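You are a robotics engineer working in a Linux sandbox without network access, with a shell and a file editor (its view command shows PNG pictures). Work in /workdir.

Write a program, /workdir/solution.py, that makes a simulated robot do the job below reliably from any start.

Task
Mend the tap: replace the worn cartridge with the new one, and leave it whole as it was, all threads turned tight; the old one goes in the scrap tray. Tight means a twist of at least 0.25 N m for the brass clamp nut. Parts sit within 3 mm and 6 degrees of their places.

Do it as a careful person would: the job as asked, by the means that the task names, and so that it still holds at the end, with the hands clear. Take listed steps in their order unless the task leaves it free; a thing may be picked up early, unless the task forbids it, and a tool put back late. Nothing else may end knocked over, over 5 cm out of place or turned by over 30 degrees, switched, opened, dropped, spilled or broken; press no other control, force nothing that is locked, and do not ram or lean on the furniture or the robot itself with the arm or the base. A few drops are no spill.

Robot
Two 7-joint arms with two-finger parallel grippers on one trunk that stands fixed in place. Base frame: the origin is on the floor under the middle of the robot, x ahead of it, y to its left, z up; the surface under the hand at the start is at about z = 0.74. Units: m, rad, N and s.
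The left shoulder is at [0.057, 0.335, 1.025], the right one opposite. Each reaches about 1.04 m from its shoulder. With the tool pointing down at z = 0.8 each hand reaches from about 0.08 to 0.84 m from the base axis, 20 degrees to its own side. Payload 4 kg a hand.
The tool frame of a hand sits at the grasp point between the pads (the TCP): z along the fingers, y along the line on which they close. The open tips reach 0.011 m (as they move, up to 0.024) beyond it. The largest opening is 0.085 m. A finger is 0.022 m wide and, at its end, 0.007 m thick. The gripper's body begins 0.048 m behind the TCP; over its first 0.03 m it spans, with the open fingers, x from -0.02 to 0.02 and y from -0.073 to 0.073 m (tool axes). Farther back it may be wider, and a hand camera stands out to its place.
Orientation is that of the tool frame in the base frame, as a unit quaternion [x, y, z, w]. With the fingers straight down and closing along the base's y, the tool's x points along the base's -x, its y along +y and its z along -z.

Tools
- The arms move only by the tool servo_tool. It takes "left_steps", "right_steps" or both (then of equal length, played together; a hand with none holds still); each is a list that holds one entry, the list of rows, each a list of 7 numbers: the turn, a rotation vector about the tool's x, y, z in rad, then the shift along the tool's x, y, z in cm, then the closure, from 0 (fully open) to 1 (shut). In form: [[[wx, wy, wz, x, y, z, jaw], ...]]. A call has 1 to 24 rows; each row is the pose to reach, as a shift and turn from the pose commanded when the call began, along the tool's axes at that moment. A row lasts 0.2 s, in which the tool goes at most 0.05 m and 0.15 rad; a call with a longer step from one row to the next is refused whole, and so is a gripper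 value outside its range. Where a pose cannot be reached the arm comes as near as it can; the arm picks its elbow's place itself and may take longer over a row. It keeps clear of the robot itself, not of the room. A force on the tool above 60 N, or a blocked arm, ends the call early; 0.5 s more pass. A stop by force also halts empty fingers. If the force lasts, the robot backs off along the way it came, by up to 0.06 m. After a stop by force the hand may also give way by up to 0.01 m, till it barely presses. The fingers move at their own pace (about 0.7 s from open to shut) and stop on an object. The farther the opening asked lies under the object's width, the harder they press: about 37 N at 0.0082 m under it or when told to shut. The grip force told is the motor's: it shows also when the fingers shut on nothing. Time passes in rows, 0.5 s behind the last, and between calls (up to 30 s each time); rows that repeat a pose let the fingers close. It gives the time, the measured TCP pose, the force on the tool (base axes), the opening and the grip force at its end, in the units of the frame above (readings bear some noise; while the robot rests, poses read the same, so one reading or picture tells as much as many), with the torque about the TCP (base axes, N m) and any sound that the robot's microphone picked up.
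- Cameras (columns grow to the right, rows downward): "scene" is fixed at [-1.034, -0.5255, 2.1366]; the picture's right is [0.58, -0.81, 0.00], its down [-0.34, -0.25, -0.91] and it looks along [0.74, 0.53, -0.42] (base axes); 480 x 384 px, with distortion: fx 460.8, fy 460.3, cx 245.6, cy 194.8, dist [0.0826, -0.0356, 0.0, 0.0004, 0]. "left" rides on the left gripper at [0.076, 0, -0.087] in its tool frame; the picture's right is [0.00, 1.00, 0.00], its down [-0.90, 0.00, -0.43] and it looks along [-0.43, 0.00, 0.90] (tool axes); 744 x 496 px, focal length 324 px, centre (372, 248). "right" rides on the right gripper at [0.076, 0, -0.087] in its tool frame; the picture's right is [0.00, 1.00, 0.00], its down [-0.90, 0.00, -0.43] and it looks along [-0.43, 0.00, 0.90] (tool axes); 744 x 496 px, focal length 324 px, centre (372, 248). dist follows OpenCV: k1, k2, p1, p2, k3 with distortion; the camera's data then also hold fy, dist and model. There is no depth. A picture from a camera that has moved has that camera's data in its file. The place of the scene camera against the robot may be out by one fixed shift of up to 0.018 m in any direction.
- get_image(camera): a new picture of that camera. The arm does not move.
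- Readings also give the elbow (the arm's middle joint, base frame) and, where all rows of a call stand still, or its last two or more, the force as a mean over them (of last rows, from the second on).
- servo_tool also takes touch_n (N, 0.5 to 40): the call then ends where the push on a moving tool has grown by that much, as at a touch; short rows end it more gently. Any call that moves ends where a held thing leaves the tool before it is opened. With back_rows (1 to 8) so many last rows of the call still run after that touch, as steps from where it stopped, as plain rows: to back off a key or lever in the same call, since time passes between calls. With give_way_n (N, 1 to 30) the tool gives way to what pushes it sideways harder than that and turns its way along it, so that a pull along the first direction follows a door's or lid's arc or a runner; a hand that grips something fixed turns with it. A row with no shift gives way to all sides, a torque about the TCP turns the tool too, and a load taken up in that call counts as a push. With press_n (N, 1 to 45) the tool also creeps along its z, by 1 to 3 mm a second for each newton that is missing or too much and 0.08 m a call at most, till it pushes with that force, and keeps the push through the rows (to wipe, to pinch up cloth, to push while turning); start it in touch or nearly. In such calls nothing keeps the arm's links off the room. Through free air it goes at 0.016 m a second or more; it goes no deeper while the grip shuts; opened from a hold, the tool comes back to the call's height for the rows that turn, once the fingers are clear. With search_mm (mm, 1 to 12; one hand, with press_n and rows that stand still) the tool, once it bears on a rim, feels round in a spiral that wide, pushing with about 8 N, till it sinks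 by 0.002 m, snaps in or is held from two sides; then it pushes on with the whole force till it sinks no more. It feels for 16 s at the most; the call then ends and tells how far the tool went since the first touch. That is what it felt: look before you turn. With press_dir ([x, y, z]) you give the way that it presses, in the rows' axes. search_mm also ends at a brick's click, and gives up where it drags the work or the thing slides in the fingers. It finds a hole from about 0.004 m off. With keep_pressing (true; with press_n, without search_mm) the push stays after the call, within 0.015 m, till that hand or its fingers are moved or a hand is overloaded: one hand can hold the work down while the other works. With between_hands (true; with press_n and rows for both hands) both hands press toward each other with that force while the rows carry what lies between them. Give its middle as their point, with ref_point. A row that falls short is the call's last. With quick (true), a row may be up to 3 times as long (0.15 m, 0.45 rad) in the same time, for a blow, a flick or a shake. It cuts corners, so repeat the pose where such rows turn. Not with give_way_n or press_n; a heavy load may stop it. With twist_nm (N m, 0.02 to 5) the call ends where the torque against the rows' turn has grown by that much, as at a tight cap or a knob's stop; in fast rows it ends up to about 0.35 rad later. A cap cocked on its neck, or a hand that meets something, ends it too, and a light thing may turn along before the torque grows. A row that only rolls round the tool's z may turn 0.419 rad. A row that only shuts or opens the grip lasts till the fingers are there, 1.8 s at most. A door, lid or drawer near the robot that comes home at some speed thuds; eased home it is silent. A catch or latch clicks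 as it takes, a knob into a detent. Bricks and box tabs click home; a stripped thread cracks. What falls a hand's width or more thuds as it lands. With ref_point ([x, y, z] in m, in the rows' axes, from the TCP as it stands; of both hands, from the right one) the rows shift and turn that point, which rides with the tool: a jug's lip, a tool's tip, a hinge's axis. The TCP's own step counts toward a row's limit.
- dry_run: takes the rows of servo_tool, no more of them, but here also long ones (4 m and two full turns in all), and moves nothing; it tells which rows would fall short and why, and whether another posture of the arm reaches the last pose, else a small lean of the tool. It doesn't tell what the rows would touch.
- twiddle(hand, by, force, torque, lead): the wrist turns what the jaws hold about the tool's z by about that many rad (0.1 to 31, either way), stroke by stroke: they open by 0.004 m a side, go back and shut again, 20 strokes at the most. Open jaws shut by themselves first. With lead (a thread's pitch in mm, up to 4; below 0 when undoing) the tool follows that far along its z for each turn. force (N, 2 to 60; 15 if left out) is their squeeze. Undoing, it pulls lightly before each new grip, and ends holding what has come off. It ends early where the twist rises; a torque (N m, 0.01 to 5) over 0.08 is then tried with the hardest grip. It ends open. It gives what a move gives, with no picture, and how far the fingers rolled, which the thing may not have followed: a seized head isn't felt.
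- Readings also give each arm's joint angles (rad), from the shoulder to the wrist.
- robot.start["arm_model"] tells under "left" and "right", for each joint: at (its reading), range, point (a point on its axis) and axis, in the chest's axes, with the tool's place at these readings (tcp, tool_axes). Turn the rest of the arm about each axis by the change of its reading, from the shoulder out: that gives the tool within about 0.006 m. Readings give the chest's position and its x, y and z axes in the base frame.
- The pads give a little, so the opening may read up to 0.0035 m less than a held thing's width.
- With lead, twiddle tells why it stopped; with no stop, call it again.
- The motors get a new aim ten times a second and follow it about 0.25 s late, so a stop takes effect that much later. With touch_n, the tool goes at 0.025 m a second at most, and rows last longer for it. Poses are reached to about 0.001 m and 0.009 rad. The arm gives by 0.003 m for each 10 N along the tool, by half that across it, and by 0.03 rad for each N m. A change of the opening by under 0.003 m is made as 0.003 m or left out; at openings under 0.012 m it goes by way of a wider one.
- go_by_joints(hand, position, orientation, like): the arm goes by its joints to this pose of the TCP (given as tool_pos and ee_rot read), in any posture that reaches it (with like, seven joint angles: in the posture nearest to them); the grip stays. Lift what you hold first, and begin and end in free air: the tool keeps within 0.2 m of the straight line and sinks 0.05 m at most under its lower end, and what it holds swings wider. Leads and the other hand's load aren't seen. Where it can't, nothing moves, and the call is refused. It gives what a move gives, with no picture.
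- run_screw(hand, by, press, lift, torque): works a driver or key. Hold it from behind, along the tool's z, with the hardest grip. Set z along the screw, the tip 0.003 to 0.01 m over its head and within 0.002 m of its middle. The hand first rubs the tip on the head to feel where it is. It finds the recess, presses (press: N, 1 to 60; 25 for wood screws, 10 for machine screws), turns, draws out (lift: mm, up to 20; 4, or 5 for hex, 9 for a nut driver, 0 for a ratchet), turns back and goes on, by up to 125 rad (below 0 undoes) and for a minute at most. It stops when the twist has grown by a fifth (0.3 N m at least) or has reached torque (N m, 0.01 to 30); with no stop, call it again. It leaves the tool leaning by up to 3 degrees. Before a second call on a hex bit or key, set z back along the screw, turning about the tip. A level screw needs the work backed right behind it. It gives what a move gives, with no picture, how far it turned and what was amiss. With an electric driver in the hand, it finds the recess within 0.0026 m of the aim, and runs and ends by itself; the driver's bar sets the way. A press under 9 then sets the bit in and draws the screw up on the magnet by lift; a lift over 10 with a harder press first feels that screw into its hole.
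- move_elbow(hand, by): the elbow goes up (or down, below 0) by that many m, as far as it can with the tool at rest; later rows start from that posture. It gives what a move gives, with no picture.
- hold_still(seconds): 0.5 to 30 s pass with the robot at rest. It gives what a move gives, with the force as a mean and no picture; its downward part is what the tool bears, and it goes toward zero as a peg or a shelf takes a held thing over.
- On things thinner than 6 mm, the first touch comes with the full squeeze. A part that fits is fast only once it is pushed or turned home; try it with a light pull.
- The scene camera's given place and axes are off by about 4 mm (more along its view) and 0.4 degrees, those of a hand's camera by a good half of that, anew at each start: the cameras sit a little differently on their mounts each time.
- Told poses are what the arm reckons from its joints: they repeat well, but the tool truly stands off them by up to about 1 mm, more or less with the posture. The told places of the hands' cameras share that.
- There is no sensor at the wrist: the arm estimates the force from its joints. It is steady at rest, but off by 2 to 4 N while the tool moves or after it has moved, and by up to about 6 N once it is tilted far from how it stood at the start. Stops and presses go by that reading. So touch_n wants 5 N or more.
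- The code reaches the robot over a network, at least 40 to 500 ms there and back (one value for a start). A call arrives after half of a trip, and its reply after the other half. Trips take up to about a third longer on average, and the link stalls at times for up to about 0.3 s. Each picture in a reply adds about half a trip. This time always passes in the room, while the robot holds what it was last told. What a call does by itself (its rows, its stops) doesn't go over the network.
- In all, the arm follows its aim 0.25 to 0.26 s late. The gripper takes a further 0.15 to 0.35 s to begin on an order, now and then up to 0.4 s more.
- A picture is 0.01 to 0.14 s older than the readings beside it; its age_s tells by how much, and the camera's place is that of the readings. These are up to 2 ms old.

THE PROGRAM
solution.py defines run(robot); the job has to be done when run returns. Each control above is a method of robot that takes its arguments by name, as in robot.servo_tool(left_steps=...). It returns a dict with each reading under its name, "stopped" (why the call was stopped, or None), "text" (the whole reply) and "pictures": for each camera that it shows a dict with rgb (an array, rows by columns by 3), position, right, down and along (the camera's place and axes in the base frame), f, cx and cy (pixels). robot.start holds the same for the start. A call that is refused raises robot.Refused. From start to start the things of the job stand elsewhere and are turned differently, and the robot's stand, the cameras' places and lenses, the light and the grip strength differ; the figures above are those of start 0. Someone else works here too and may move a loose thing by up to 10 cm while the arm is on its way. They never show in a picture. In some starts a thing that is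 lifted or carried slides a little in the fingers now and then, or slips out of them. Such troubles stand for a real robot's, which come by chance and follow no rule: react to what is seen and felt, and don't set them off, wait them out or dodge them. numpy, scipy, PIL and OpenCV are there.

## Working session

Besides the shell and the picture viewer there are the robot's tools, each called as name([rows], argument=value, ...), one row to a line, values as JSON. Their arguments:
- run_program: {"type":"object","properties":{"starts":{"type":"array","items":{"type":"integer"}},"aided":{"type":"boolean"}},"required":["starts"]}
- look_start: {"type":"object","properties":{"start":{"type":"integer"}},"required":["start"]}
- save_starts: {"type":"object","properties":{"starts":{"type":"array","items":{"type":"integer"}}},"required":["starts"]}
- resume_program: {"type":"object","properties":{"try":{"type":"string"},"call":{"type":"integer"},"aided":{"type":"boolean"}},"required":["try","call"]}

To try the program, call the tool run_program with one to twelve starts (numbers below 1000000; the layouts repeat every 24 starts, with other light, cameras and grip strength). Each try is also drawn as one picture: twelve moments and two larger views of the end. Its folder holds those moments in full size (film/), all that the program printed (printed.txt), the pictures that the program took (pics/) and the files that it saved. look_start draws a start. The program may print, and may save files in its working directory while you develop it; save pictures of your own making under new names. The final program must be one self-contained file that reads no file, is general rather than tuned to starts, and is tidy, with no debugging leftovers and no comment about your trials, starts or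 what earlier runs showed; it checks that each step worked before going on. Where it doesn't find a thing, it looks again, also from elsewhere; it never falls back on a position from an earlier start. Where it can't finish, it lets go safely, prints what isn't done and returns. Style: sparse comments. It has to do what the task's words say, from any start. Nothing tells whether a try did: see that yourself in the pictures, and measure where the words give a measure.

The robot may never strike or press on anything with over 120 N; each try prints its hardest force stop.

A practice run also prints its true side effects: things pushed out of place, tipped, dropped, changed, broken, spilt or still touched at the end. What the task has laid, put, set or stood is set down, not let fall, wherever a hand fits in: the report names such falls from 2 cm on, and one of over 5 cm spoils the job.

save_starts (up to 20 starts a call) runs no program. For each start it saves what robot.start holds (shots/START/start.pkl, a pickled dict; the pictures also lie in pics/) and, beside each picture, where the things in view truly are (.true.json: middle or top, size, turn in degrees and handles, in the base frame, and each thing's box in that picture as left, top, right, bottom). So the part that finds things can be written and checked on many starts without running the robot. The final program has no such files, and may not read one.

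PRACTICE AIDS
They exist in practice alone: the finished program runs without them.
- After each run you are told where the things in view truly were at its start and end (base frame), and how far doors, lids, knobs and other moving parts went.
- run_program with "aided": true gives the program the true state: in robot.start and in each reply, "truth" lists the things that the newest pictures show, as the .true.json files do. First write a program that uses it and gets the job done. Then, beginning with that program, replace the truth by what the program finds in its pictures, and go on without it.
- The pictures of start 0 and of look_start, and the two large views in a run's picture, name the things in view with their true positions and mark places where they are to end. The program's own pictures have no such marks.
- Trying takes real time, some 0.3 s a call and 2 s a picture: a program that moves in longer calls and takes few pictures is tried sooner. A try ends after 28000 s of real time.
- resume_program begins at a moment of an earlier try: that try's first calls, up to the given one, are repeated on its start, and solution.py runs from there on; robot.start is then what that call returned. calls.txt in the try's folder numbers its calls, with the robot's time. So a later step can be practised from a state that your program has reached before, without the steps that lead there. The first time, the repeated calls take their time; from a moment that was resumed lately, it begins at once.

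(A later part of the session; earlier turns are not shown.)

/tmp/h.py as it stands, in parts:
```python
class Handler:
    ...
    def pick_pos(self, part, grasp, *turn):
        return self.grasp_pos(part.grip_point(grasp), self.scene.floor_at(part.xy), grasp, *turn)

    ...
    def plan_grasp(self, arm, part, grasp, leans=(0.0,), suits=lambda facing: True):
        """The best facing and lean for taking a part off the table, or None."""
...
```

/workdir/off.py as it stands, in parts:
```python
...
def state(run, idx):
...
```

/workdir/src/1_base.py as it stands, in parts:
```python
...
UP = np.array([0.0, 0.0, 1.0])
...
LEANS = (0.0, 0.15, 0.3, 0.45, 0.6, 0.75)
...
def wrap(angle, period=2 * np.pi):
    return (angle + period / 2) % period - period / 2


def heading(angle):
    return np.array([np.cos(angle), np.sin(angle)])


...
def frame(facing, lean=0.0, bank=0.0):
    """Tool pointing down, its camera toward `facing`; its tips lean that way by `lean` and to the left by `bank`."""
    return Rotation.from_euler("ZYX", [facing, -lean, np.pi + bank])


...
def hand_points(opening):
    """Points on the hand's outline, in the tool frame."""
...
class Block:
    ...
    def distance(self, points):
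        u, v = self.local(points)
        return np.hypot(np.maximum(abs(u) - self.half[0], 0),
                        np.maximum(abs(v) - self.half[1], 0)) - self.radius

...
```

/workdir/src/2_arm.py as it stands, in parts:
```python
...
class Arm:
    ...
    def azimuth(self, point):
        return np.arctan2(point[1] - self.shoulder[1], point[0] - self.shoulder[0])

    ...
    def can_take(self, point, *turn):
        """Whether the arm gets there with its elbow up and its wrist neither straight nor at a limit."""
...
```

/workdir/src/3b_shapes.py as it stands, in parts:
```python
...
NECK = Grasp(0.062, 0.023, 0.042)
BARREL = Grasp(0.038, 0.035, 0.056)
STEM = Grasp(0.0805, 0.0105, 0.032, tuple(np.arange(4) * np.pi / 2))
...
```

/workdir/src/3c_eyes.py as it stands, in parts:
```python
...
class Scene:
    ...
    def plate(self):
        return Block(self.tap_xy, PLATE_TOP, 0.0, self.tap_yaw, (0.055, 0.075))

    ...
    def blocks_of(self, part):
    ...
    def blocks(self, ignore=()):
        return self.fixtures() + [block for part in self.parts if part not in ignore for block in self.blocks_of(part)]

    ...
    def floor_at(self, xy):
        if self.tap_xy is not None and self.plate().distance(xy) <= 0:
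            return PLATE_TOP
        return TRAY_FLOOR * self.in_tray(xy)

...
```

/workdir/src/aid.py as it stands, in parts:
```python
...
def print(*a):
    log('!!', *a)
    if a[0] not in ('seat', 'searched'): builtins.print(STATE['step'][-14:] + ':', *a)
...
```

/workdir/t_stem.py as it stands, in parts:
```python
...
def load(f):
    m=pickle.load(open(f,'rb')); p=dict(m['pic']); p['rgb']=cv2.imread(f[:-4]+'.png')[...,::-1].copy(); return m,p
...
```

```bash
cd /workdir && cat src/aid.py exp_drop.py rec.sh sec.sh tr.sh exp.sh off.py ed.py
```

```text
# ---------------------------------------------------------------- dev only (logging; the logic never reads the truth)
import pickle, traceback, builtins
LOG = open('log.txt', 'w', buffering=1)
TRUTH = {}
NAMES = {'lever': 'tap lever', 'shroud': 'chrome shroud', 'nut': 'brass clamp nut', 'ring': 'ring', 'worn cartridge': 'worn cartridge', 'new cartridge': 'new cartridge', 'scrap tray': 'scrap tray'}
STATE = dict(n=0, job=None, step='')
def log(*a): builtins.print(*a, file=LOG)
def print(*a):
    log('!!', *a)
    if a[0] not in ('seat', 'searched'): builtins.print(STATE['step'][-14:] + ':', *a)
def take(reply):
    seen = {}
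    for t in reply.get('truth') or []:
        if 'centre' in t:
            old = TRUTH.get(t['name']); job = STATE['job']
            held = job and job.held and NAMES[job.held.name] or '-'
            if old and held not in t['name'] and 'button' not in t['name'] and (np.abs(np.subtract(old['centre'], t['centre'])).max() > 0.003 or abs(old['tilt'] - t['tilt']) > 3):
                log('   ** changed', tline(old), '->', tline(t))
            TRUTH[t['name']] = seen[t['name']] = t
    return seen
def tget(name):
    return next((t for k, t in TRUTH.items() if name in k), None)
def tline(t):
    return t and f"|{t['name'][-13:][:8]} {t['centre'][0]*1000:.0f} {t['centre'][1]*1000:.0f} z{t['foot_top_z'][0]*1000:.0f} y{t['yaw']:.0f} t{t['tilt']}"
_call = Link.call
def call(self, tool, **a):
    STATE['calls'] = STATE.get('calls', 0) + 1
    r = _call(self, tool, **a)
    seen = take(r)
    job = STATE['job']
    who = '/'.join(f.name for f in traceback.extract_stack()[-6:-1] if f.name not in ('play', 'move', '<lambda>', 'run', '_run', 'attempt'))
    h = job.arm.side
    ex = [l for l in r['text'].split('\n') if not l.startswith(('left_', 'right_', 'clock', 'chest', 'head', 'left joints', 'right joints', 'stopped in'))]
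    held = job.held and next((t for k, t in seen.items() if NAMES[job.held.name] in k), None)
    R = Rotation.from_quat(r[h + '_ee_rot']).apply([1, 0, 0])
    if held:
        Rt = Rotation.from_quat(r[h + '_ee_rot'])
        c = next((t for k, t in seen.items() if 'button' in k), held) if job.held.name == 'lever' else held
        rel = Rt.inv().apply(np.subtract(c['centre'], r[h + '_tool_pos'])) * 1000
        ry = wrap(held['yaw'] - np.degrees(np.arctan2(R[1], R[0])), 360)
        prev = STATE.get('rel')
        if prev is not None and prev[0] == held['name'] and (np.abs(prev[1] - rel).max() > 2.2 or abs(prev[2] - held['tilt']) > 2 or (abs(wrap(ry - prev[3], 360)) > 3 and 'tighten' not in who)):
            log('   ** slid', held['name'], np.round(prev[1], 1), prev[2], round(prev[3]), '->', np.round(rel, 1), held['tilt'], round(ry))
        STATE['rel'] = (held['name'], rel, held['tilt'], ry)
    elif not job.held: STATE['rel'] = None
    stop = (r['stopped'] or '').split('): ')[-1][:30].replace('the force on the tool changed ', 'TOUCH')
    ex = [l[:40] if 'reach' not in l else 'OOR' + l[l.find('('):][:60] for l in ex if tool != 'move_elbow' or 'reach' not in l]
    P = ' '.join(f'{v*1000:.1f}' for v in r[h+'_tool_pos']); F = ' '.join(f'{v:.0f}' for v in r[h+'_wrist_force'])
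    log(f"{r['clock']:.0f} {who[-24:]} {h[0]} {P} f{np.arctan2(R[1],R[0]):.3f} F {F} T{r[h+'_ft_torque'][2]} w{r[h+'_width']*1000:.1f} g{r[h+'_grasp_force']:.0f} e{job.arm.elbow_lean():.1f} j{r[h+'_joint angles'][4]:.1f},{r[h+'_joint angles'][5]:.1f},{r[h+'_joint angles'][6]:.1f}", stop, *ex, tline(held) or '')
    return r
Link.call = call
def look(self, note=None):
    STATE['calls'] = STATE.get('calls', 0) + 1
    r = self.link.robot.get_image(camera=self.side)
    seen = take(r)
    p = r['pictures'][self.side]
    job = STATE['job']
    who = traceback.extract_stack()[-2].name
    name = f"p{STATE['n']:02d}"; STATE['n'] += 1
    sc = job.scene
    meta = dict(pic={k: v for k, v in p.items() if k != 'rgb'}, truth=seen, pos=self.pos, quat=self.rot.as_quat(), side=self.side, step=STATE['step'], who=who, held=job.held and job.held.name, opening=self.opening, width=self.width, note=note,
                err=self.camera_error.copy(), tap=(sc.tap_xy, sc.tap_yaw, job.tap_rise), parts={q.name: (q.place, q.xy, q.yaw, q.facing) for q in sc.parts}, grasp=job.grasp and job.grasp.rise, lean=self.lean, facing=self.facing)
    pickle.dump(meta, open(name + '.pkl', 'wb')); cv2.imwrite(name + '.png', p['rgb'][..., ::-1])
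    log('   pic', name, who, note or '')
    return View(p, -self.rot.apply(self.camera_error))
Arm.look = look

_fit = Shape.fit
def fit(self, view, pose, foot, span, *a):
    r = _fit(self, view, pose, foot, span, *a)
    if span != 0.006:
        part = next(p for p in STATE['job'].scene.parts if any(r.shape is self for r in p.rests))
        log('   fit', part.name, np.round(r[0][:2] * 1000, 1), round(np.degrees(r[0][2]) + 90, 1), f's{r[1]:.2f}', tline(tget('button' if part.name == 'lever' else NAMES[part.name])))
    return r
Shape.fit = fit
_find = Shape.find
def find(self, *a):
    r = _find(self, *a); STATE['best'] = max(STATE.get('best', 0), r[1]); return r
Shape.find = find
_sight = Scene.sight
def sight(self, part, views, *a, **k):
    old = part.xy; STATE['best'] = 0
    r = _sight(self, part, views, *a, **k)
    log('   sight', part.name, r, f"r{part.rests.index(part.rest)} y{np.degrees(wrap(part.yaw)):.0f}" * part.fallen, f"s{STATE['best']:.2f}", *([np.round(part.xy * 1000), 'JUMP' if old is not None and np.linalg.norm(old - part.xy) > 0.012 else ''] if r else []), tline(tget('button' if part.name == 'lever' else NAMES[part.name])))
    return r
Scene.sight = sight
_match = Shape.match
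def match(self, *a):
    r = _match(self, *a); STATE['m'] = max(STATE.get('m', 0), r.max()); return r
Shape.match = match
_height = Job.height_on_tap
def height(self, part):
    STATE['m'] = 0
    r = _height(self, part)
    log('   height', part.name, r and round((r - part.seat) * 1000, 1), f"s{STATE['m']:.2f}", round(np.degrees(part.yaw) + 90, 1), tline(tget(NAMES[part.name])))
    return r
Job.height_on_tap = height
_over = Job.over_tap
def over(self, *a, **k):
    _over(self, *a, **k)
    if self.held: self.arm.look('over')
Job.over_tap = over
RESUME = None
HOOK = {}
def save_state(job, index):
    robot, views, reading = job.link.robot, job.start_views, job.link.reading
    job.link.robot = job.start_views = job.link.reading = None
    def plain(o): return {k: v for k, v in vars(o).items() if k not in ('rest', 'rests', 'link', 'loaded', 'ledge')}
    sc = job.scene
    pickle.dump(dict(arms=[plain(a) for a in job.arms], arm=job.arms.index(job.arm), worker=job.arms.index(job.worker), parts=[dict(plain(p), r=p.rests.index(p.rest)) for p in sc.parts], table=vars(sc.table), leaflet=sc.leaflet and vars(sc.leaflet), tap=(sc.tap_xy, sc.tap_yaw, job.tap_facing, job.tap_rise), truth=TRUTH), open(f'state{index}.pkl', 'wb'))
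    job.link.robot, job.start_views, job.link.reading = robot, views, reading
def load_state(robot, blob):
    st = pickle.loads(blob); job = Job.__new__(Job); job.link = Link(robot); job.scene = sc = Scene(); job.grasp = None; job.start_views = []
    job.arms = [Arm.__new__(Arm) for a in st['arms']]
    for a, d in zip(job.arms, st['arms']): vars(a).update({'bank': 0.0, **d}); a.link = job.link; a.loaded = None
    job.arm, job.worker = job.arms[st['arm']], job.arms[st['worker']]
    for p, d in zip(sc.parts, st['parts']): vars(p).update({k: d[k] for k in ('place', 'xy', 'yaw', 'facing')}); p.rest = p.rests[d.get('r', 0)]
    sc.table = TableMap.__new__(TableMap); vars(sc.table).update(st['table']); sc.leaflet = st['leaflet'] and Block(**st['leaflet'])
    sc.tap_xy, sc.tap_yaw, job.tap_facing, job.tap_rise = st['tap']; TRUTH.update(st['truth'])
    return job
_steps = Job.steps
def steps(self):
    STATE['job'] = self; take(self.link.robot.start)
    def named(index, name, step):
        def go():
            first = STATE['step'] != name
            STATE['step'] = name; log('==', name, 'state', index, 'call', STATE.get('calls', 0))
            if first and index > 1: save_state(self, index)
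            if first and index in HOOK: HOOK[index](self)
            step()
            if 'measure' in name: log('   tap', np.round(self.scene.tap_xy * 1000, 1), np.degrees(self.scene.tap_yaw) + 90, np.round(self.arm.camera_error * 1000, 1))
        return go
    return [(n, named(i, n, s)) for i, (n, s) in enumerate(_steps(self))]
Job.steps = steps

def print(*a): log('!!', *a)
def drops(job):
    sc = job.scene
    rng = np.random.default_rng(int(sc.tap_xy.sum() * 1e6) + SEED)
    out = []
    for part in [getattr(sc, n) for n in rng.permutation(WHICH)]:
        log('== drop', part.name)
        def let_fall():
            job.fetch(job.worker, part); arm = job.arm
            for _ in range(300):
                xy = sc.tap_xy + rng.uniform(*RANGE) * heading(rng.uniform(0, 6.3))
                turn = (arm.azimuth(xy) + rng.uniform(-1.5, 1.5), *rng.uniform(-TILT, TILT, 2))
                pos = at(xy, rng.uniform(*HIGH) + job.grasp.rise)
                if arm.can_take(pos, *turn) and arm.can_take(pos + 0.1 * UP, *turn) and sc.leaflet.distance(xy) > 0.08 and xy[0] > 0.42 and not sc.in_tray(xy): break
            job.hover(pos, *turn)
            arm.loaded = None; arm.set_opening(FULL_OPENING); arm.move(rest=5)
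            part.place, part.xy = 'unknown', arm.pos[:2]
        if job.attempt(let_fall): out.append(f'{part.name[:5]}:nofetch'); continue
        STATE['job'].arm.look('fell'); t0 = dict(tget(NAMES[part.name])); c0 = STATE['calls']
        log('== recover', part.name, tline(t0))
        def back():
            if part.place == 'unknown': job.recover()
            job.fetch(job.worker, part); job.park(sc.tap_xy, job.worker)
        why = job.attempt(back, 4)
        t1 = tget(NAMES[part.name])
        out.append(f"{part.name[:5]} t{t0['tilt']}>{t1['tilt']} {STATE['calls'] - c0}c {why[-22:] if why else ''}")
        log('== result', out[-1])
        if why:
            if job.held: break
            part.place = 'lost'
            if 'centre' in t1: sc.table.strike_out(np.array(t1['centre'][:2]))
            WHICH_LOST.append(part)
    builtins.print('; '.join(out))
    raise StopIteration
WHICH_LOST = []
_fetch = Job.fetch
def fetch(self, arm, part, *a, **k):
    if part in WHICH_LOST: raise Failure('lost')
    return _fetch(self, arm, part, *a, **k)
Job.fetch = fetch
HOOK[8] = drops
_run = run
def run(robot):
    try: _run(robot)
    except StopIteration: pass
#!/bin/bash
# rec.sh run name [lines] : recovery section, condensed
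awk -v a="== recover $2" '/^== drop/{if(p)exit} index($0,a)==1{p=1} p' runs/$1/log.txt | grep -E "^==|!!|sight .*True|fit |\*\*|TOUCH|OOR|force|close_on" | grep -v -E "sight (scrap|worn)" | sed -E 's/ e[0-9.]+ j/ j/; s/ F [-0-9 ]+ T[-0-9.]+//; s/^ +//' | uniq | cut -c1-125 | head -${3:-30}
#!/bin/bash
# sec.sh run from to
awk -v a="$2" -v b="$3" '$0~"^== "b{if(p)exit} $0~"^== "a{p=1} p' runs/$1/log.txt | grep -v -E "sight .* s0.00|keep_elbow_up" | sed -E 's/ e[0-9.]+ j[-0-9.,]+//' | cut -c1-165
#!/bin/bash
# tr.sh glob : troubles
for d in runs/$1; do echo "-- ${d#runs/}"; grep -E "\*\*|retry|JUMP|left the tool.*thud" $d/log.txt | uniq | sed -E 's/ e[0-9.]+ j[-0-9.,]+//; s/^ +//' | cut -c1-${2:-130} | head -${3:-14}; done
#!/bin/bash
# exp.sh run state script.py : build a resume experiment; script defines experiment(job)
./build.sh aid
python - "$@" <<'P'
import sys,zlib,re
run,idx,script=sys.argv[1:4]
blob=open(f'runs/{run}/state{idx}.pkl','rb').read()
open('solution.py','a').write(f"\nimport zlib\nBLOB={zlib.compress(blob)!r}\n"+open(script).read()+f"\ndef run(robot):\n    job=load_state(robot,zlib.decompress(BLOB)); STATE['job']=job; STATE['step']='exp'; experiment(job)\n")
print(next(l for l in open(f'runs/{run}/log.txt') if f'state {idx} ' in l))
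P
# offline: whole program without a robot
import glob, pickle, sys, os, types
from data import *
src=''.join(open(f'src/{f}.py').read() for f in ('1_base','3a_view','3b_shapes','3c_eyes','2_arm','4_hand','4_job'))
exec(src)
def state(run, idx):
    st = pickle.load(open(f'runs/{run}/state{idx}.pkl','rb')); job = Job.__new__(Job); job.scene = sc = Scene(); job.grasp = None
    job.arms = [Arm.__new__(Arm) for a in st['arms']]
    for a, d in zip(job.arms, st['arms']): vars(a).update({'bank': 0.0, **d}); a.loaded = None
    job.arm, job.worker = job.arms[st['arm']], job.arms[st['worker']]
    for p, d in zip(sc.parts, st['parts']): vars(p).update({k: d[k] for k in ('place', 'xy', 'yaw', 'facing')})
    sc.table = TableMap.__new__(TableMap); vars(sc.table).update(st['table']); sc.leaflet = st['leaflet'] and Block(**st['leaflet'])
    sc.tap_xy, sc.tap_yaw, job.tap_facing, job.tap_rise = st['tap']
    return job
def sub(path, old, new, count=1):
    s=open(path).read()
    assert s.count(old)>=1, (path, old)
    open(path,'w').write(s.replace(old,new,count))
A='src/2_arm.py'; J='src/4_job.py'; B='src/1_base.py'; D='src/aid.py'; S='src/3b_shapes.py'; Y='src/3c_eyes.py'; V='src/3a_view.py'
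H='src/4_hand.py'
```

```bash
cd /workdir && ls runs | tail -8; for d in runs/046*; do echo $d; grep -E "^== (recover|result)" $d/log.txt | cut -c1-140; done; cat bench.py; cat data.py; cat mont.py
```

```text
045_start21
045_start22
045_start23
045_start3
046_start0
046_start2
046_start5
046_start8
runs/046_start0
== recover nut |ass clam 777 70 z740 y178 t180
== result nut t180>90 49c  34 mm, not on the nut
== recover shroud |chrome s 553 182 z735 y39 t90
== result shrou t90>90 61c roud is not to be seen
== recover lever |tap leve 503 109 z740 y-96 t0
== result lever t0>0 12c  lever is out of reach
== recover ring |d thrust 639 20 z740 y175 t0
== result ring t0>0 16c 
== recover new cartridge |new cart 640 286 z740 y150 t90
== result new c t90>0 48c 
runs/046_start2
== recover new cartridge |new cart 717 -180 z739 y-105 t90
== result new c t90>0 62c 
== recover lever |tap leve 605 121 z740 y176 t0
== result lever t0>0 20c 
== recover nut |ass clam 520 -334 z740 y-168 t180
== result nut t180>0 78c 
== recover ring |d thrust 590 26 z826 y162 t34
== result ring t34>180 17c 
== recover shroud |chrome s 736 -117 z740 y32 t0
== result shrou t0>0 15c 
runs/046_start5
== recover nut |ass clam 181 277 z729 y-73 t164
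== result nut t164>180 80c 
== recover shroud |chrome s 719 -8 z729 y123 t90
== result shrou t90>90 31c shroud is out of reach
== recover ring |d thrust 621 82 z740 y140 t180
== result ring t180>180 20c 
== recover new cartridge |new cart 714 128 z739 y-17 t90
== result new c t90>90 12c tridge is out of reach
== recover lever |tap leve 461 524 z730 y99 t134
== result lever t134>134 112c ever is not to be seen
runs/046_start8
== recover ring |d thrust 558 332 z740 y49 t180
== result ring t180>180 20c 
== recover new cartridge |new cart 625 158 z734 y-180 t90
== result new c t90>0 57c 
== recover nut |ass clam 670 -16 z731 y33 t90
== result nut t90>90 16c 
== recover lever |tap leve 478 208 z740 y179 t0
== result lever t0>0 19c 
== recover shroud |chrome s 749 -157 z735 y139 t90
== result shrou t90>90 134c ud is not where it was
# bench.py 'glob' [who,...] : classify every loose part in view, near its true place, with all rests
import sys, time, collections
from multiprocessing import Pool
from off import *
cv2.setNumThreads(1)
NAMES = {'lever': 'tap lever', 'shroud': 'chrome shroud', 'nut': 'brass clamp nut', 'ring': 'ring', 'worn': 'worn cartridge', 'new': 'new cartridge', 'tray': 'scrap tray'}
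def view_of(m):
    return View(m['pic'], -Rotation.from_quat(m['quat']).apply(m['err']))
def classes(key, tilt):
    if key in ('ring', 'tray'): return [0] if min(tilt, 180 - tilt) < 8 else None
    if tilt < 8: return [0]
    if key == 'lever': return [1, 2] if abs(tilt - 90) < 12 else [3, 4] if abs(tilt - 134) < 8 else [5] if tilt > 168 else None
    if abs(tilt - 90) < 8: return [1] if key in ('new', 'worn') else [2]
    return [1] if tilt > 172 and key in ('nut', 'shroud') else None
OFF = {('new', 1): .0155, ('worn', 1): .0155, ('nut', 2): -.0025}
def one(path):
    m = load(path); out = []
    if m['tap'][0] is None: return out
    sc = Scene(); sc.tap_xy, sc.tap_yaw = m['tap'][:2]; view = None
    for key, name in NAMES.items():
        t = next((t for k, t in m['truth'].items() if name in k and 'centre' in t), None); part = getattr(sc, key)
        if not t or t['centre'][2] > 0.795 or m['held'] == part.name or key not in KEYS: continue
        c = np.array(t['centre']); want = classes(key, t['tilt'])
        if key == 'lever':
            b = truth(m, 'button')
            if b and 'centre' in b: c = np.array(b['centre'])
            elif t['tilt'] < 8: c = c - 0.039 * np.append(heading(np.radians(t['yaw'] - 90)), 0)
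            else: continue
        u, v = proj(m['pic'], c); d = np.linalg.norm(c - m['pic']['position'])
        if want is None or not (60 < u < 684 and 50 < v < (260 if m['held'] or abs(u - 372) > 70 else 400)) or d > 0.55: continue
        rays = (c + [0, 0, .01]) + np.linspace(0, .7, 24)[:, None] * (m['pic']['position'] - c)
        if min(b.gap(rays).min() for b in sc.fixtures()[2:4] + [Block(sc.tap_xy, .17, .027)]) < 0.02: continue
        view = view or view_of(m)
        g = np.arange(-0.056, 0.06, 0.004); spots = np.stack(np.meshgrid(g, g), -1).reshape(-1, 2) + np.round(c[:2] / .004) * .004
        t0 = time.time(); fits = [r.shape.find(view, spots, sc.floor_at(c[:2])) for r in part.rests]
        best = max(want, key=lambda k: fits[k][1]); pose = fits[best][0]
        wrong = max([(f[1], k) for k, f in enumerate(fits) if k not in want], default=(0, -1))
        out.append(dict(path=m['path'], who=m['who'], key=key, cls=want[0], best=best, score=fits[best][1], pose=pose, wrong=wrong, d=d, c=c, t=t,
                        err=np.linalg.norm(pose[:2] + OFF.get((key, best), 0) * heading(pose[2]) + (0.024 * heading(pose[2] + part.rests[best].top) if key == 'lever' and best in (1, 2, 3, 4) else 0) - c[:2]) if pose is not None else 1, time=time.time() - t0))
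    return out
KEYS = os.environ.get('KEYS', ','.join(NAMES)).split(',')
if __name__ == '__main__':
    paths = sorted(sum([glob.glob(f'runs/{g}/p[0-9]*.pkl') for g in sys.argv[1].split(',')], []))
    if len(sys.argv) > 2: paths = [p for p in paths if pickle.load(open(p, 'rb'))['who'] in sys.argv[2].split(',')]
    res = sum(Pool().map(one, paths, 4), []); pickle.dump(res, open('/tmp/bench.pkl', 'wb'))
    G = collections.defaultdict(list)
    for r in res: G[r['key'], r['cls'], 'near' if r['d'] < .3 else 'far'].append(r)
    for k, v in sorted(G.items()):
        s, w, e = (np.array(x) for x in zip(*[(r['score'], r['wrong'][0], r['err']) for r in v]))
        print(f"{k[0]:6} r{k[1]} {k[2]:4} n{len(v):4} score {np.round(np.percentile(s, [0, 5, 50]), 2)} wrong {np.round(np.percentile(w, [50, 100]), 2)} lost {(w > s).sum():3} low {(s < GOOD_MATCH).sum():3} err {np.round(np.percentile(e * 1000, [50, 95, 100]), 1)} {np.mean([r['time'] for r in v]):.1f}s")
import pickle, glob, cv2, numpy as np, os
def load(path):
    m = pickle.load(open(path, 'rb')); m['pic'] = dict(m['pic'], rgb=cv2.imread(path[:-4] + '.png')[..., ::-1].copy()); m['path'] = path[5:-4]
    return m
def metas(pattern='runs/*/p[0-9]*.pkl', keep=lambda m: True):
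    for p in sorted(glob.glob(pattern)):
        if keep(pickle.load(open(p, 'rb'))): yield load(p)
def truth(m, name): return next((t for k, t in m['truth'].items() if name in k), None)
def proj(p, P):
    d = np.asarray(P, float) - p['position']; z = d @ p['along']
    return np.stack([p['cx'] + p['f'] * (d @ p['right']) / z, p['cy'] + p['f'] * (d @ p['down']) / z], -1)
import sys,cv2,numpy as np
# usage: mont.py out cols scale x0,y0,x1,y1 files...
out,cols,sc,box=sys.argv[1],int(sys.argv[2]),float(sys.argv[3]),[int(v) for v in sys.argv[4].split(',')]
ims=[]
for f in sys.argv[5:]:
    i=cv2.imread(f)[box[1]:box[3],box[0]:box[2]]
    i=cv2.resize(i,None,fx=sc,fy=sc,interpolation=cv2.INTER_CUBIC if sc>1 else cv2.INTER_AREA)
    cv2.putText(i,'/'.join(f.split('/')[-2:])[:-4][-34:],(4,14),0,.45,(0,255,255),1); ims.append(i)
while len(ims)%cols: ims.append(np.zeros_like(ims[0]))
cv2.imwrite(out,np.vstack([np.hstack(ims[k:k+cols]) for k in range(0,len(ims),cols)]))
```

```bash
cd /workdir && cat > cover.py <<'E'
# coverage of plan_grasp for random fallen poses near the tap
import sys, dataclasses
from off import *
from multiprocessing import Pool
def one(a):
    run, key, r, seed = a
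    job = state(run, 8); sc = job.scene; part = getattr(sc, key); rng = np.random.default_rng(seed)
    part.rest = part.rests[r]; part.place = 'table'
    for _ in range(999):
        part.xy = sc.tap_xy + rng.uniform(0.04, 0.2) * heading(rng.uniform(0, 6.3)); part.yaw = rng.uniform(0, 6.3)
        own = sc.blocks_of(part)
        pts = [(own[0].xy, part.rest.grasp.width / 2 if key != 'lever' else .022)] + ([(part.xy + l * heading(part.yaw), .008) for l in (.04, .07, .1)] if key == 'lever' else [])
        fl = sc.floor_at(part.xy)
        if all(b.distance(p) > rad or (b.top == fl) for b in sc.blocks([part]) for p, rad in pts) and all(abs(sc.plate().distance(p)) > 0 or fl for p, _ in pts): break
    ok = job.any_plan(part) if hasattr(job, 'any_plan') else any(job.plan_grasp(arm, part, BARREL if part.rest.grasp in (NECK, STEM) else part.rest.grasp, np.union1d(LEANS, np.negative(LEANS))) for arm in job.arms)
    d = part.xy - sc.tap_xy
    return key, r, bool(ok), np.round([d @ heading(sc.tap_yaw), d @ heading(sc.tap_yaw + np.pi / 2)], 3), round(np.degrees(wrap(part.yaw - sc.tap_yaw))), run, seed
if __name__ == '__main__':
    runs = ['046_start0', '046_start2', '046_start5', '046_start8']
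    K = [('lever', 0), ('lever', 1), ('lever', 3), ('shroud', 0), ('shroud', 2), ('nut', 0), ('nut', 2), ('ring', 0), ('new', 0), ('new', 1)]
    res = Pool().map(one, [(run, k, r, s + 100 * i) for i, run in enumerate(runs) for k, r in K for s in range(int(sys.argv[1]))], 4)
    pickle.dump(res, open('/tmp/cover.pkl', 'wb'))
    for k, r in K:
        v = [x for x in res if x[:2] == (k, r)]
        print(k, r, f'{np.mean([x[2] for x in v]):.2f}', ' '.join(f'({x[3][0]*1000:.0f},{x[3][1]*1000:.0f},{x[4]})' for x in v if not x[2])[:170])
E
time python cover.py 12
```

```text
lever 0 0.85 (-116,36,-128) (-139,27,66) (-27,105,175) (77,-79,-142) (-114,101,-60) (-136,134,62) (-175,30,127)
lever 1 0.77 (-139,27,66) (71,125,-169) (-70,110,-103) (130,-49,79) (58,120,85) (-53,121,-6) (-19,110,-143) (-136,134,62) (-175,30,127) (142,47,127) (-119,30,63)
lever 3 0.69 (-116,36,-128) (-139,27,66) (77,-79,-142) (-102,83,128) (-114,101,-60) (71,125,-169) (130,-49,79) (58,120,85) (-53,121,-6) (-19,110,-143) (-46,-121,-91) (-136,134,62) (-1
shroud 0 1.00 
shroud 2 0.71 (-116,36,-128) (-92,6,-65) (95,-102,4) (-102,83,128) (-60,-163,78) (92,-71,159) (51,125,8) (-94,-65,-40) (76,177,-104) (136,56,-43) (-143,122,85) (-106,75,-41) (-175,30,1
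nut 0 0.96 (-5,-54,109) (-94,-65,-40)
nut 2 0.67 (-116,36,-128) (-139,27,66) (-5,-54,109) (190,14,172) (-92,6,-65) (95,-102,4) (-102,83,128) (-60,-163,78) (142,-5,35) (92,-71,159) (192,49,-3) (-94,-65,-40) (76,177,-104)
ring 0 0.96 (73,45,68) (-60,92,-108)
new 0 0.90 (44,32,83) (90,-31,115) (62,-33,-131) (-71,-30,175) (37,38,168)
new 1 0.65 (-5,-54,109) (-92,6,-65) (95,-102,4) (-122,147,-77) (-60,-163,78) (142,-5,35) (6,96,27) (192,49,-3) (130,-49,79) (-94,-65,-40) (-73,56,-141) (73,45,68) (81,-76,-104) (38,
real	0m16.080s
user	0m30.605s
sys	0m0.332s
```

```bash
cd /workdir && cat > cover2.py <<'E'
import sys, dataclasses, collections
from off import *
res = pickle.load(open('/tmp/cover.pkl', 'rb'))
C = collections.Counter()
for key, r, ok, d, yaw, run, seed in res:
    if ok: continue
    job = state(run, 8); sc = job.scene; part = getattr(sc, key); part.rest = part.rests[r]; part.place = 'table'
    part.xy = sc.tap_xy + d[0] * heading(sc.tap_yaw) + d[1] * heading(sc.tap_yaw + np.pi / 2); part.yaw = sc.tap_yaw + np.radians(yaw)
    g = BARREL if part.rest.grasp in (NECK, STEM) else part.rest.grasp
    best = (-9,)
    for arm in job.arms:
        for facing in (part.yaw + np.array(g.turns) if g.turns else arm.azimuth(part.xy) + np.arange(-5, 6) * 0.4):
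            for lean in np.union1d(LEANS, np.negative(LEANS)):
                pos = job.pick_pos(part, g, facing, lean)
                if arm.can_take(pos, facing, lean) and arm.can_take(pos + 0.08 * UP, facing, max(lean, 0)):
                    hp = hand_points(g.opening); pts = pos + frame(facing, lean).apply(hp); P = np.vstack([pts + h * UP for h in (0, .015, .03, .045)])
                    fl = sc.floor_at(pos[:2])
                    gap, b = min(((b.gap(P).min(), i) for i, b in enumerate(sc.blocks([part])) if b.top != fl))
                    B = sc.blocks([part])[b]
                    best = max(best, (gap, round(B.top, 3), round(B.radius, 3), tuple(np.round(hp[B.gap(P).argmin() % len(hp)] * 1000).astype(int).tolist()), lean))
    C[best[1:3]] += 1
    if r and key != 'lever' or len(sys.argv) > 1: print(key, r, (d * 1000).astype(int), yaw, f'{best[0]*1000:.0f}', *best[1:])
print(C)
E
python cover2.py | head -60
```

```text
shroud 2 [-116   36] -128 -15 0.075 0.018 (-13, 58, -22) 0.45
shroud 2 [-92   6] -65 -1 0.124 0.027 (20, -73, -50) -0.0
shroud 2 [  95 -102] 4 -10 0.037 0.022 (0, -47, 13) 0.45
nut 2 [-116   36] -128 -15 0.075 0.018 (0, 56, -21) 0.75
nut 2 [-139   27] 66 -9 0.075 0.018 (-20, 40, -50) 0.6
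nut 2 [ -5 -54] 109 2 0.265 0.005 (20, 72, -50) -0.15
nut 2 [190  14] 172 -1 0.042 0.027 (11, 45, 14) 0.75
nut 2 [-92   6] -65 -1 0.124 0.027 (20, -72, -50) -0.0
nut 2 [  95 -102] 4 -10 0.037 0.022 (0, -45, 14) 0.75
new 1 [ -5 -54] 109 1 0.124 0.027 (60, 0, -82) 0.15
new 1 [-92   6] -65 -1 0.124 0.027 (20, -71, -50) -0.0
new 1 [  95 -102] 4 -7 0.037 0.022 (11, -38, 18) 0.6
shroud 2 [-102   83] 128 -3 0.028 0.004 (11, 40, 13) 0.3
shroud 2 [ -60 -163] 78 -4 0.037 0.022 (-11, -47, 13) -0.75
shroud 2 [ 92 -71] 159 0 0.088 0.0 (-13, -58, -22) 0.3
nut 2 [-102   83] 128 -2 0.028 0.004 (-11, -38, 14) -0.0
nut 2 [ -60 -163] 78 -4 0.037 0.022 (-11, -45, 14) -0.75
nut 2 [142  -5] 35 0 0.088 0.0 (-11, -38, -16) 0.45
nut 2 [ 92 -71] 159 0 0.088 0.0 (-13, -56, -21) 0.3
new 1 [-122  147] -77 -0 0.028 0.004 (11, -32, 3) -0.3
new 1 [ -60 -163] 78 2 0.037 0.022 (11, 38, 18) -0.0
new 1 [142  -5] 35 0 0.088 0.0 (-11, -32, 18) 0.15
new 1 [ 6 96] 27 0 0.008 0.0 (-11, 32, 18) -0.0
shroud 2 [ 51 125] 8 -12 0.075 0.018 (11, 47, 13) 0.75
shroud 2 [-94 -65] -40 -5 0.265 0.005 (-13, -58, -22) 0.75
shroud 2 [ 76 177] -104 -8 0.075 0.018 (-11, -47, 13) -0.75
nut 2 [192  49] -3 -9 0.037 0.01 (11, -45, 14) -0.15
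nut 2 [-94 -65] -40 -5 0.265 0.005 (-13, -56, -21) 0.75
nut 2 [ 76 177] -104 -9 0.075 0.018 (-11, -45, 14) -0.75
new 1 [192  49] -3 -2 0.037 0.01 (11, -38, 18) -0.0
new 1 [130 -49] 79 0 0.088 0.0 (20, -71, -50) -0.0
new 1 [-94 -65] -40 -5 0.265 0.005 (-13, -50, -17) 0.75
new 1 [-73  56] -141 -5 0.124 0.027 (-20, -71, -50) -0.15
new 1 [73 45] 68 -3 0.014 0.008 (0, 32, 18) -0.3
new 1 [ 81 -76] -104 0 0.008 0.0 (11, 32, 18) -0.75
shroud 2 [136  56] -43 0 0.088 0.0 (11, 47, 13) 0.75
shroud 2 [-143  122] 85 -9000
shroud 2 [-106   75] -41 -4 0.124 0.027 (-57, 22, -120) 0.45
shroud 2 [-175   30] 127 -5 0.265 0.005 (-20, -58, -30) 0.75
shroud 2 [142  47] 127 0 0.088 0.0 (11, 47, 13) 0.6
nut 2 [ 38 110] 6 2 0.014 0.008 (0, -45, 14) 0.15
nut 2 [-106   75] -41 -4 0.124 0.027 (-57, 22, -120) 0.45
nut 2 [-175   30] 127 -5 0.265 0.005 (-20, -56, -30) 0.75
new 1 [ 38 110] 6 0 0.008 0.0 (-11, -38, 18) -0.0
new 1 [-106   75] -41 -4 0.124 0.027 (-57, 22, -120) 0.45
new 1 [ 16 -47] -126 -10 0.124 0.027 (11, -38, 18) 0.15
new 1 [142  47] 127 -14 0.042 0.027 (11, 38, 18) -0.0
Counter({(np.float64(0.075), 0.018): 18, (0.088, 0.0): 14, (0.265, 0.005): 12, (0.124, 0.027): 11, (0.008, 0.0): 9, (np.float64(0.037), 0.022): 6, (0.028, 0.004): 6, (0.014, 0.008): 5, (np.float64(0.042), 0.027): 4, (np.float64(0.037), 0.01): 2, (np.float64(0.079), 0.018): 1, (): 1})
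```

```bash
cd /workdir && for d in runs/03[89]_* runs/04[45]_*; do grep -n -B1 -A0 -E "left the fingers" $d/log.txt | grep -v "^--" | grep -v "!!" | sed -E "s|^|${d#runs/} |; s/ e[0-9.]+ j[-0-9.,]+//; s/ F [-0-9 ]+ T[-0-9.]+//" | cut -c1-190; done | head -40; grep -l "left the fingers" runs/0[34]*/log.txt | wc -l
```

```text
038_start4 216-318 _on/over/over_tap/travel l 644.0 100.8 944.9 f-0.002 w25.3 g0 the held thing left the tool;  heard: thud |d thrust 639 39 z752 y-125 t135
038_start6 204-328 fetch/pick/lift l 670.1 103.7 845.4 f-0.856 w0.0 g41 the held thing left the tool;  |new cart 669 98 z738 y130 t0
038_start6 286-433 fetch/pick/lift l 454.4 231.3 792.4 f-0.249 w34.3 g0 the held thing left the tool;  |ass clam 464 229 z740 y-160 t0
039_start12 164-315 pull_off/draw_out/lift l 690.6 151.9 943.1 f-0.273 w8.4 g0 the held thing left the tool;  |orn cart 694 150 z839 y-90 t1
039_start14 35-64 park/look_down_on/travel l 628.6 168.3 929.4 f-0.315 w30.4 g0 the held thing left the tool;  heard: thud |tap leve 508 203 z729 y49 t134
039_start6 161-279 pull_off/draw_out/lift l 639.4 250.6 945.9 f-0.141 w6.3 g4 the held thing left the tool;  |orn cart 645 250 z848 y-90 t1
044_start22 63-115 off/park/set_down/travel l 522.0 97.4 815.1 f-0.222 w52.8 g0  |chrome s 535 74 z735 y-154 t58
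044_start23 119-243 pull_off/draw_out/lift l 644.1 48.8 932.9 f0.916 w33.6 g0 the held thing left the tool;  |ass clam 645 50 z860 y-70 t0
044_start23 136-269 pull_off/draw_out/lift l 643.5 48.6 951.8 f0.916 w34.4 g0 the held thing left the tool;  |ass clam 645 50 z860 y80 t0
045_start20 59-93 pull_off/draw_out/lift l 640.6 249.5 935.5 f-0.132 w40.3 g0 the held thing left the tool;  heard: pop |chrome s 645 250 z851 y-88 t0
045_start21 380-727 _on/over/over_tap/travel l 638.2 252.0 853.8 f-0.068 w30.0 g0 the held thing left the tool;  |tap leve 576 232 z730 y56 t134
045_start22 69-123 pull_off/draw_out/lift l 641.5 201.8 943.9 f-0.226 w40.0 g0 the held thing left the tool;  heard: pop |chrome s 645 200 z851 y-89 t0
045_start22 194-360 worn/look_down_on/travel l 585.1 -66.1 932.8 f-0.635 w8.1 g0 the held thing left the tool;  heard: thud |orn cart 547 -14 z736 y-94 t90
13
```

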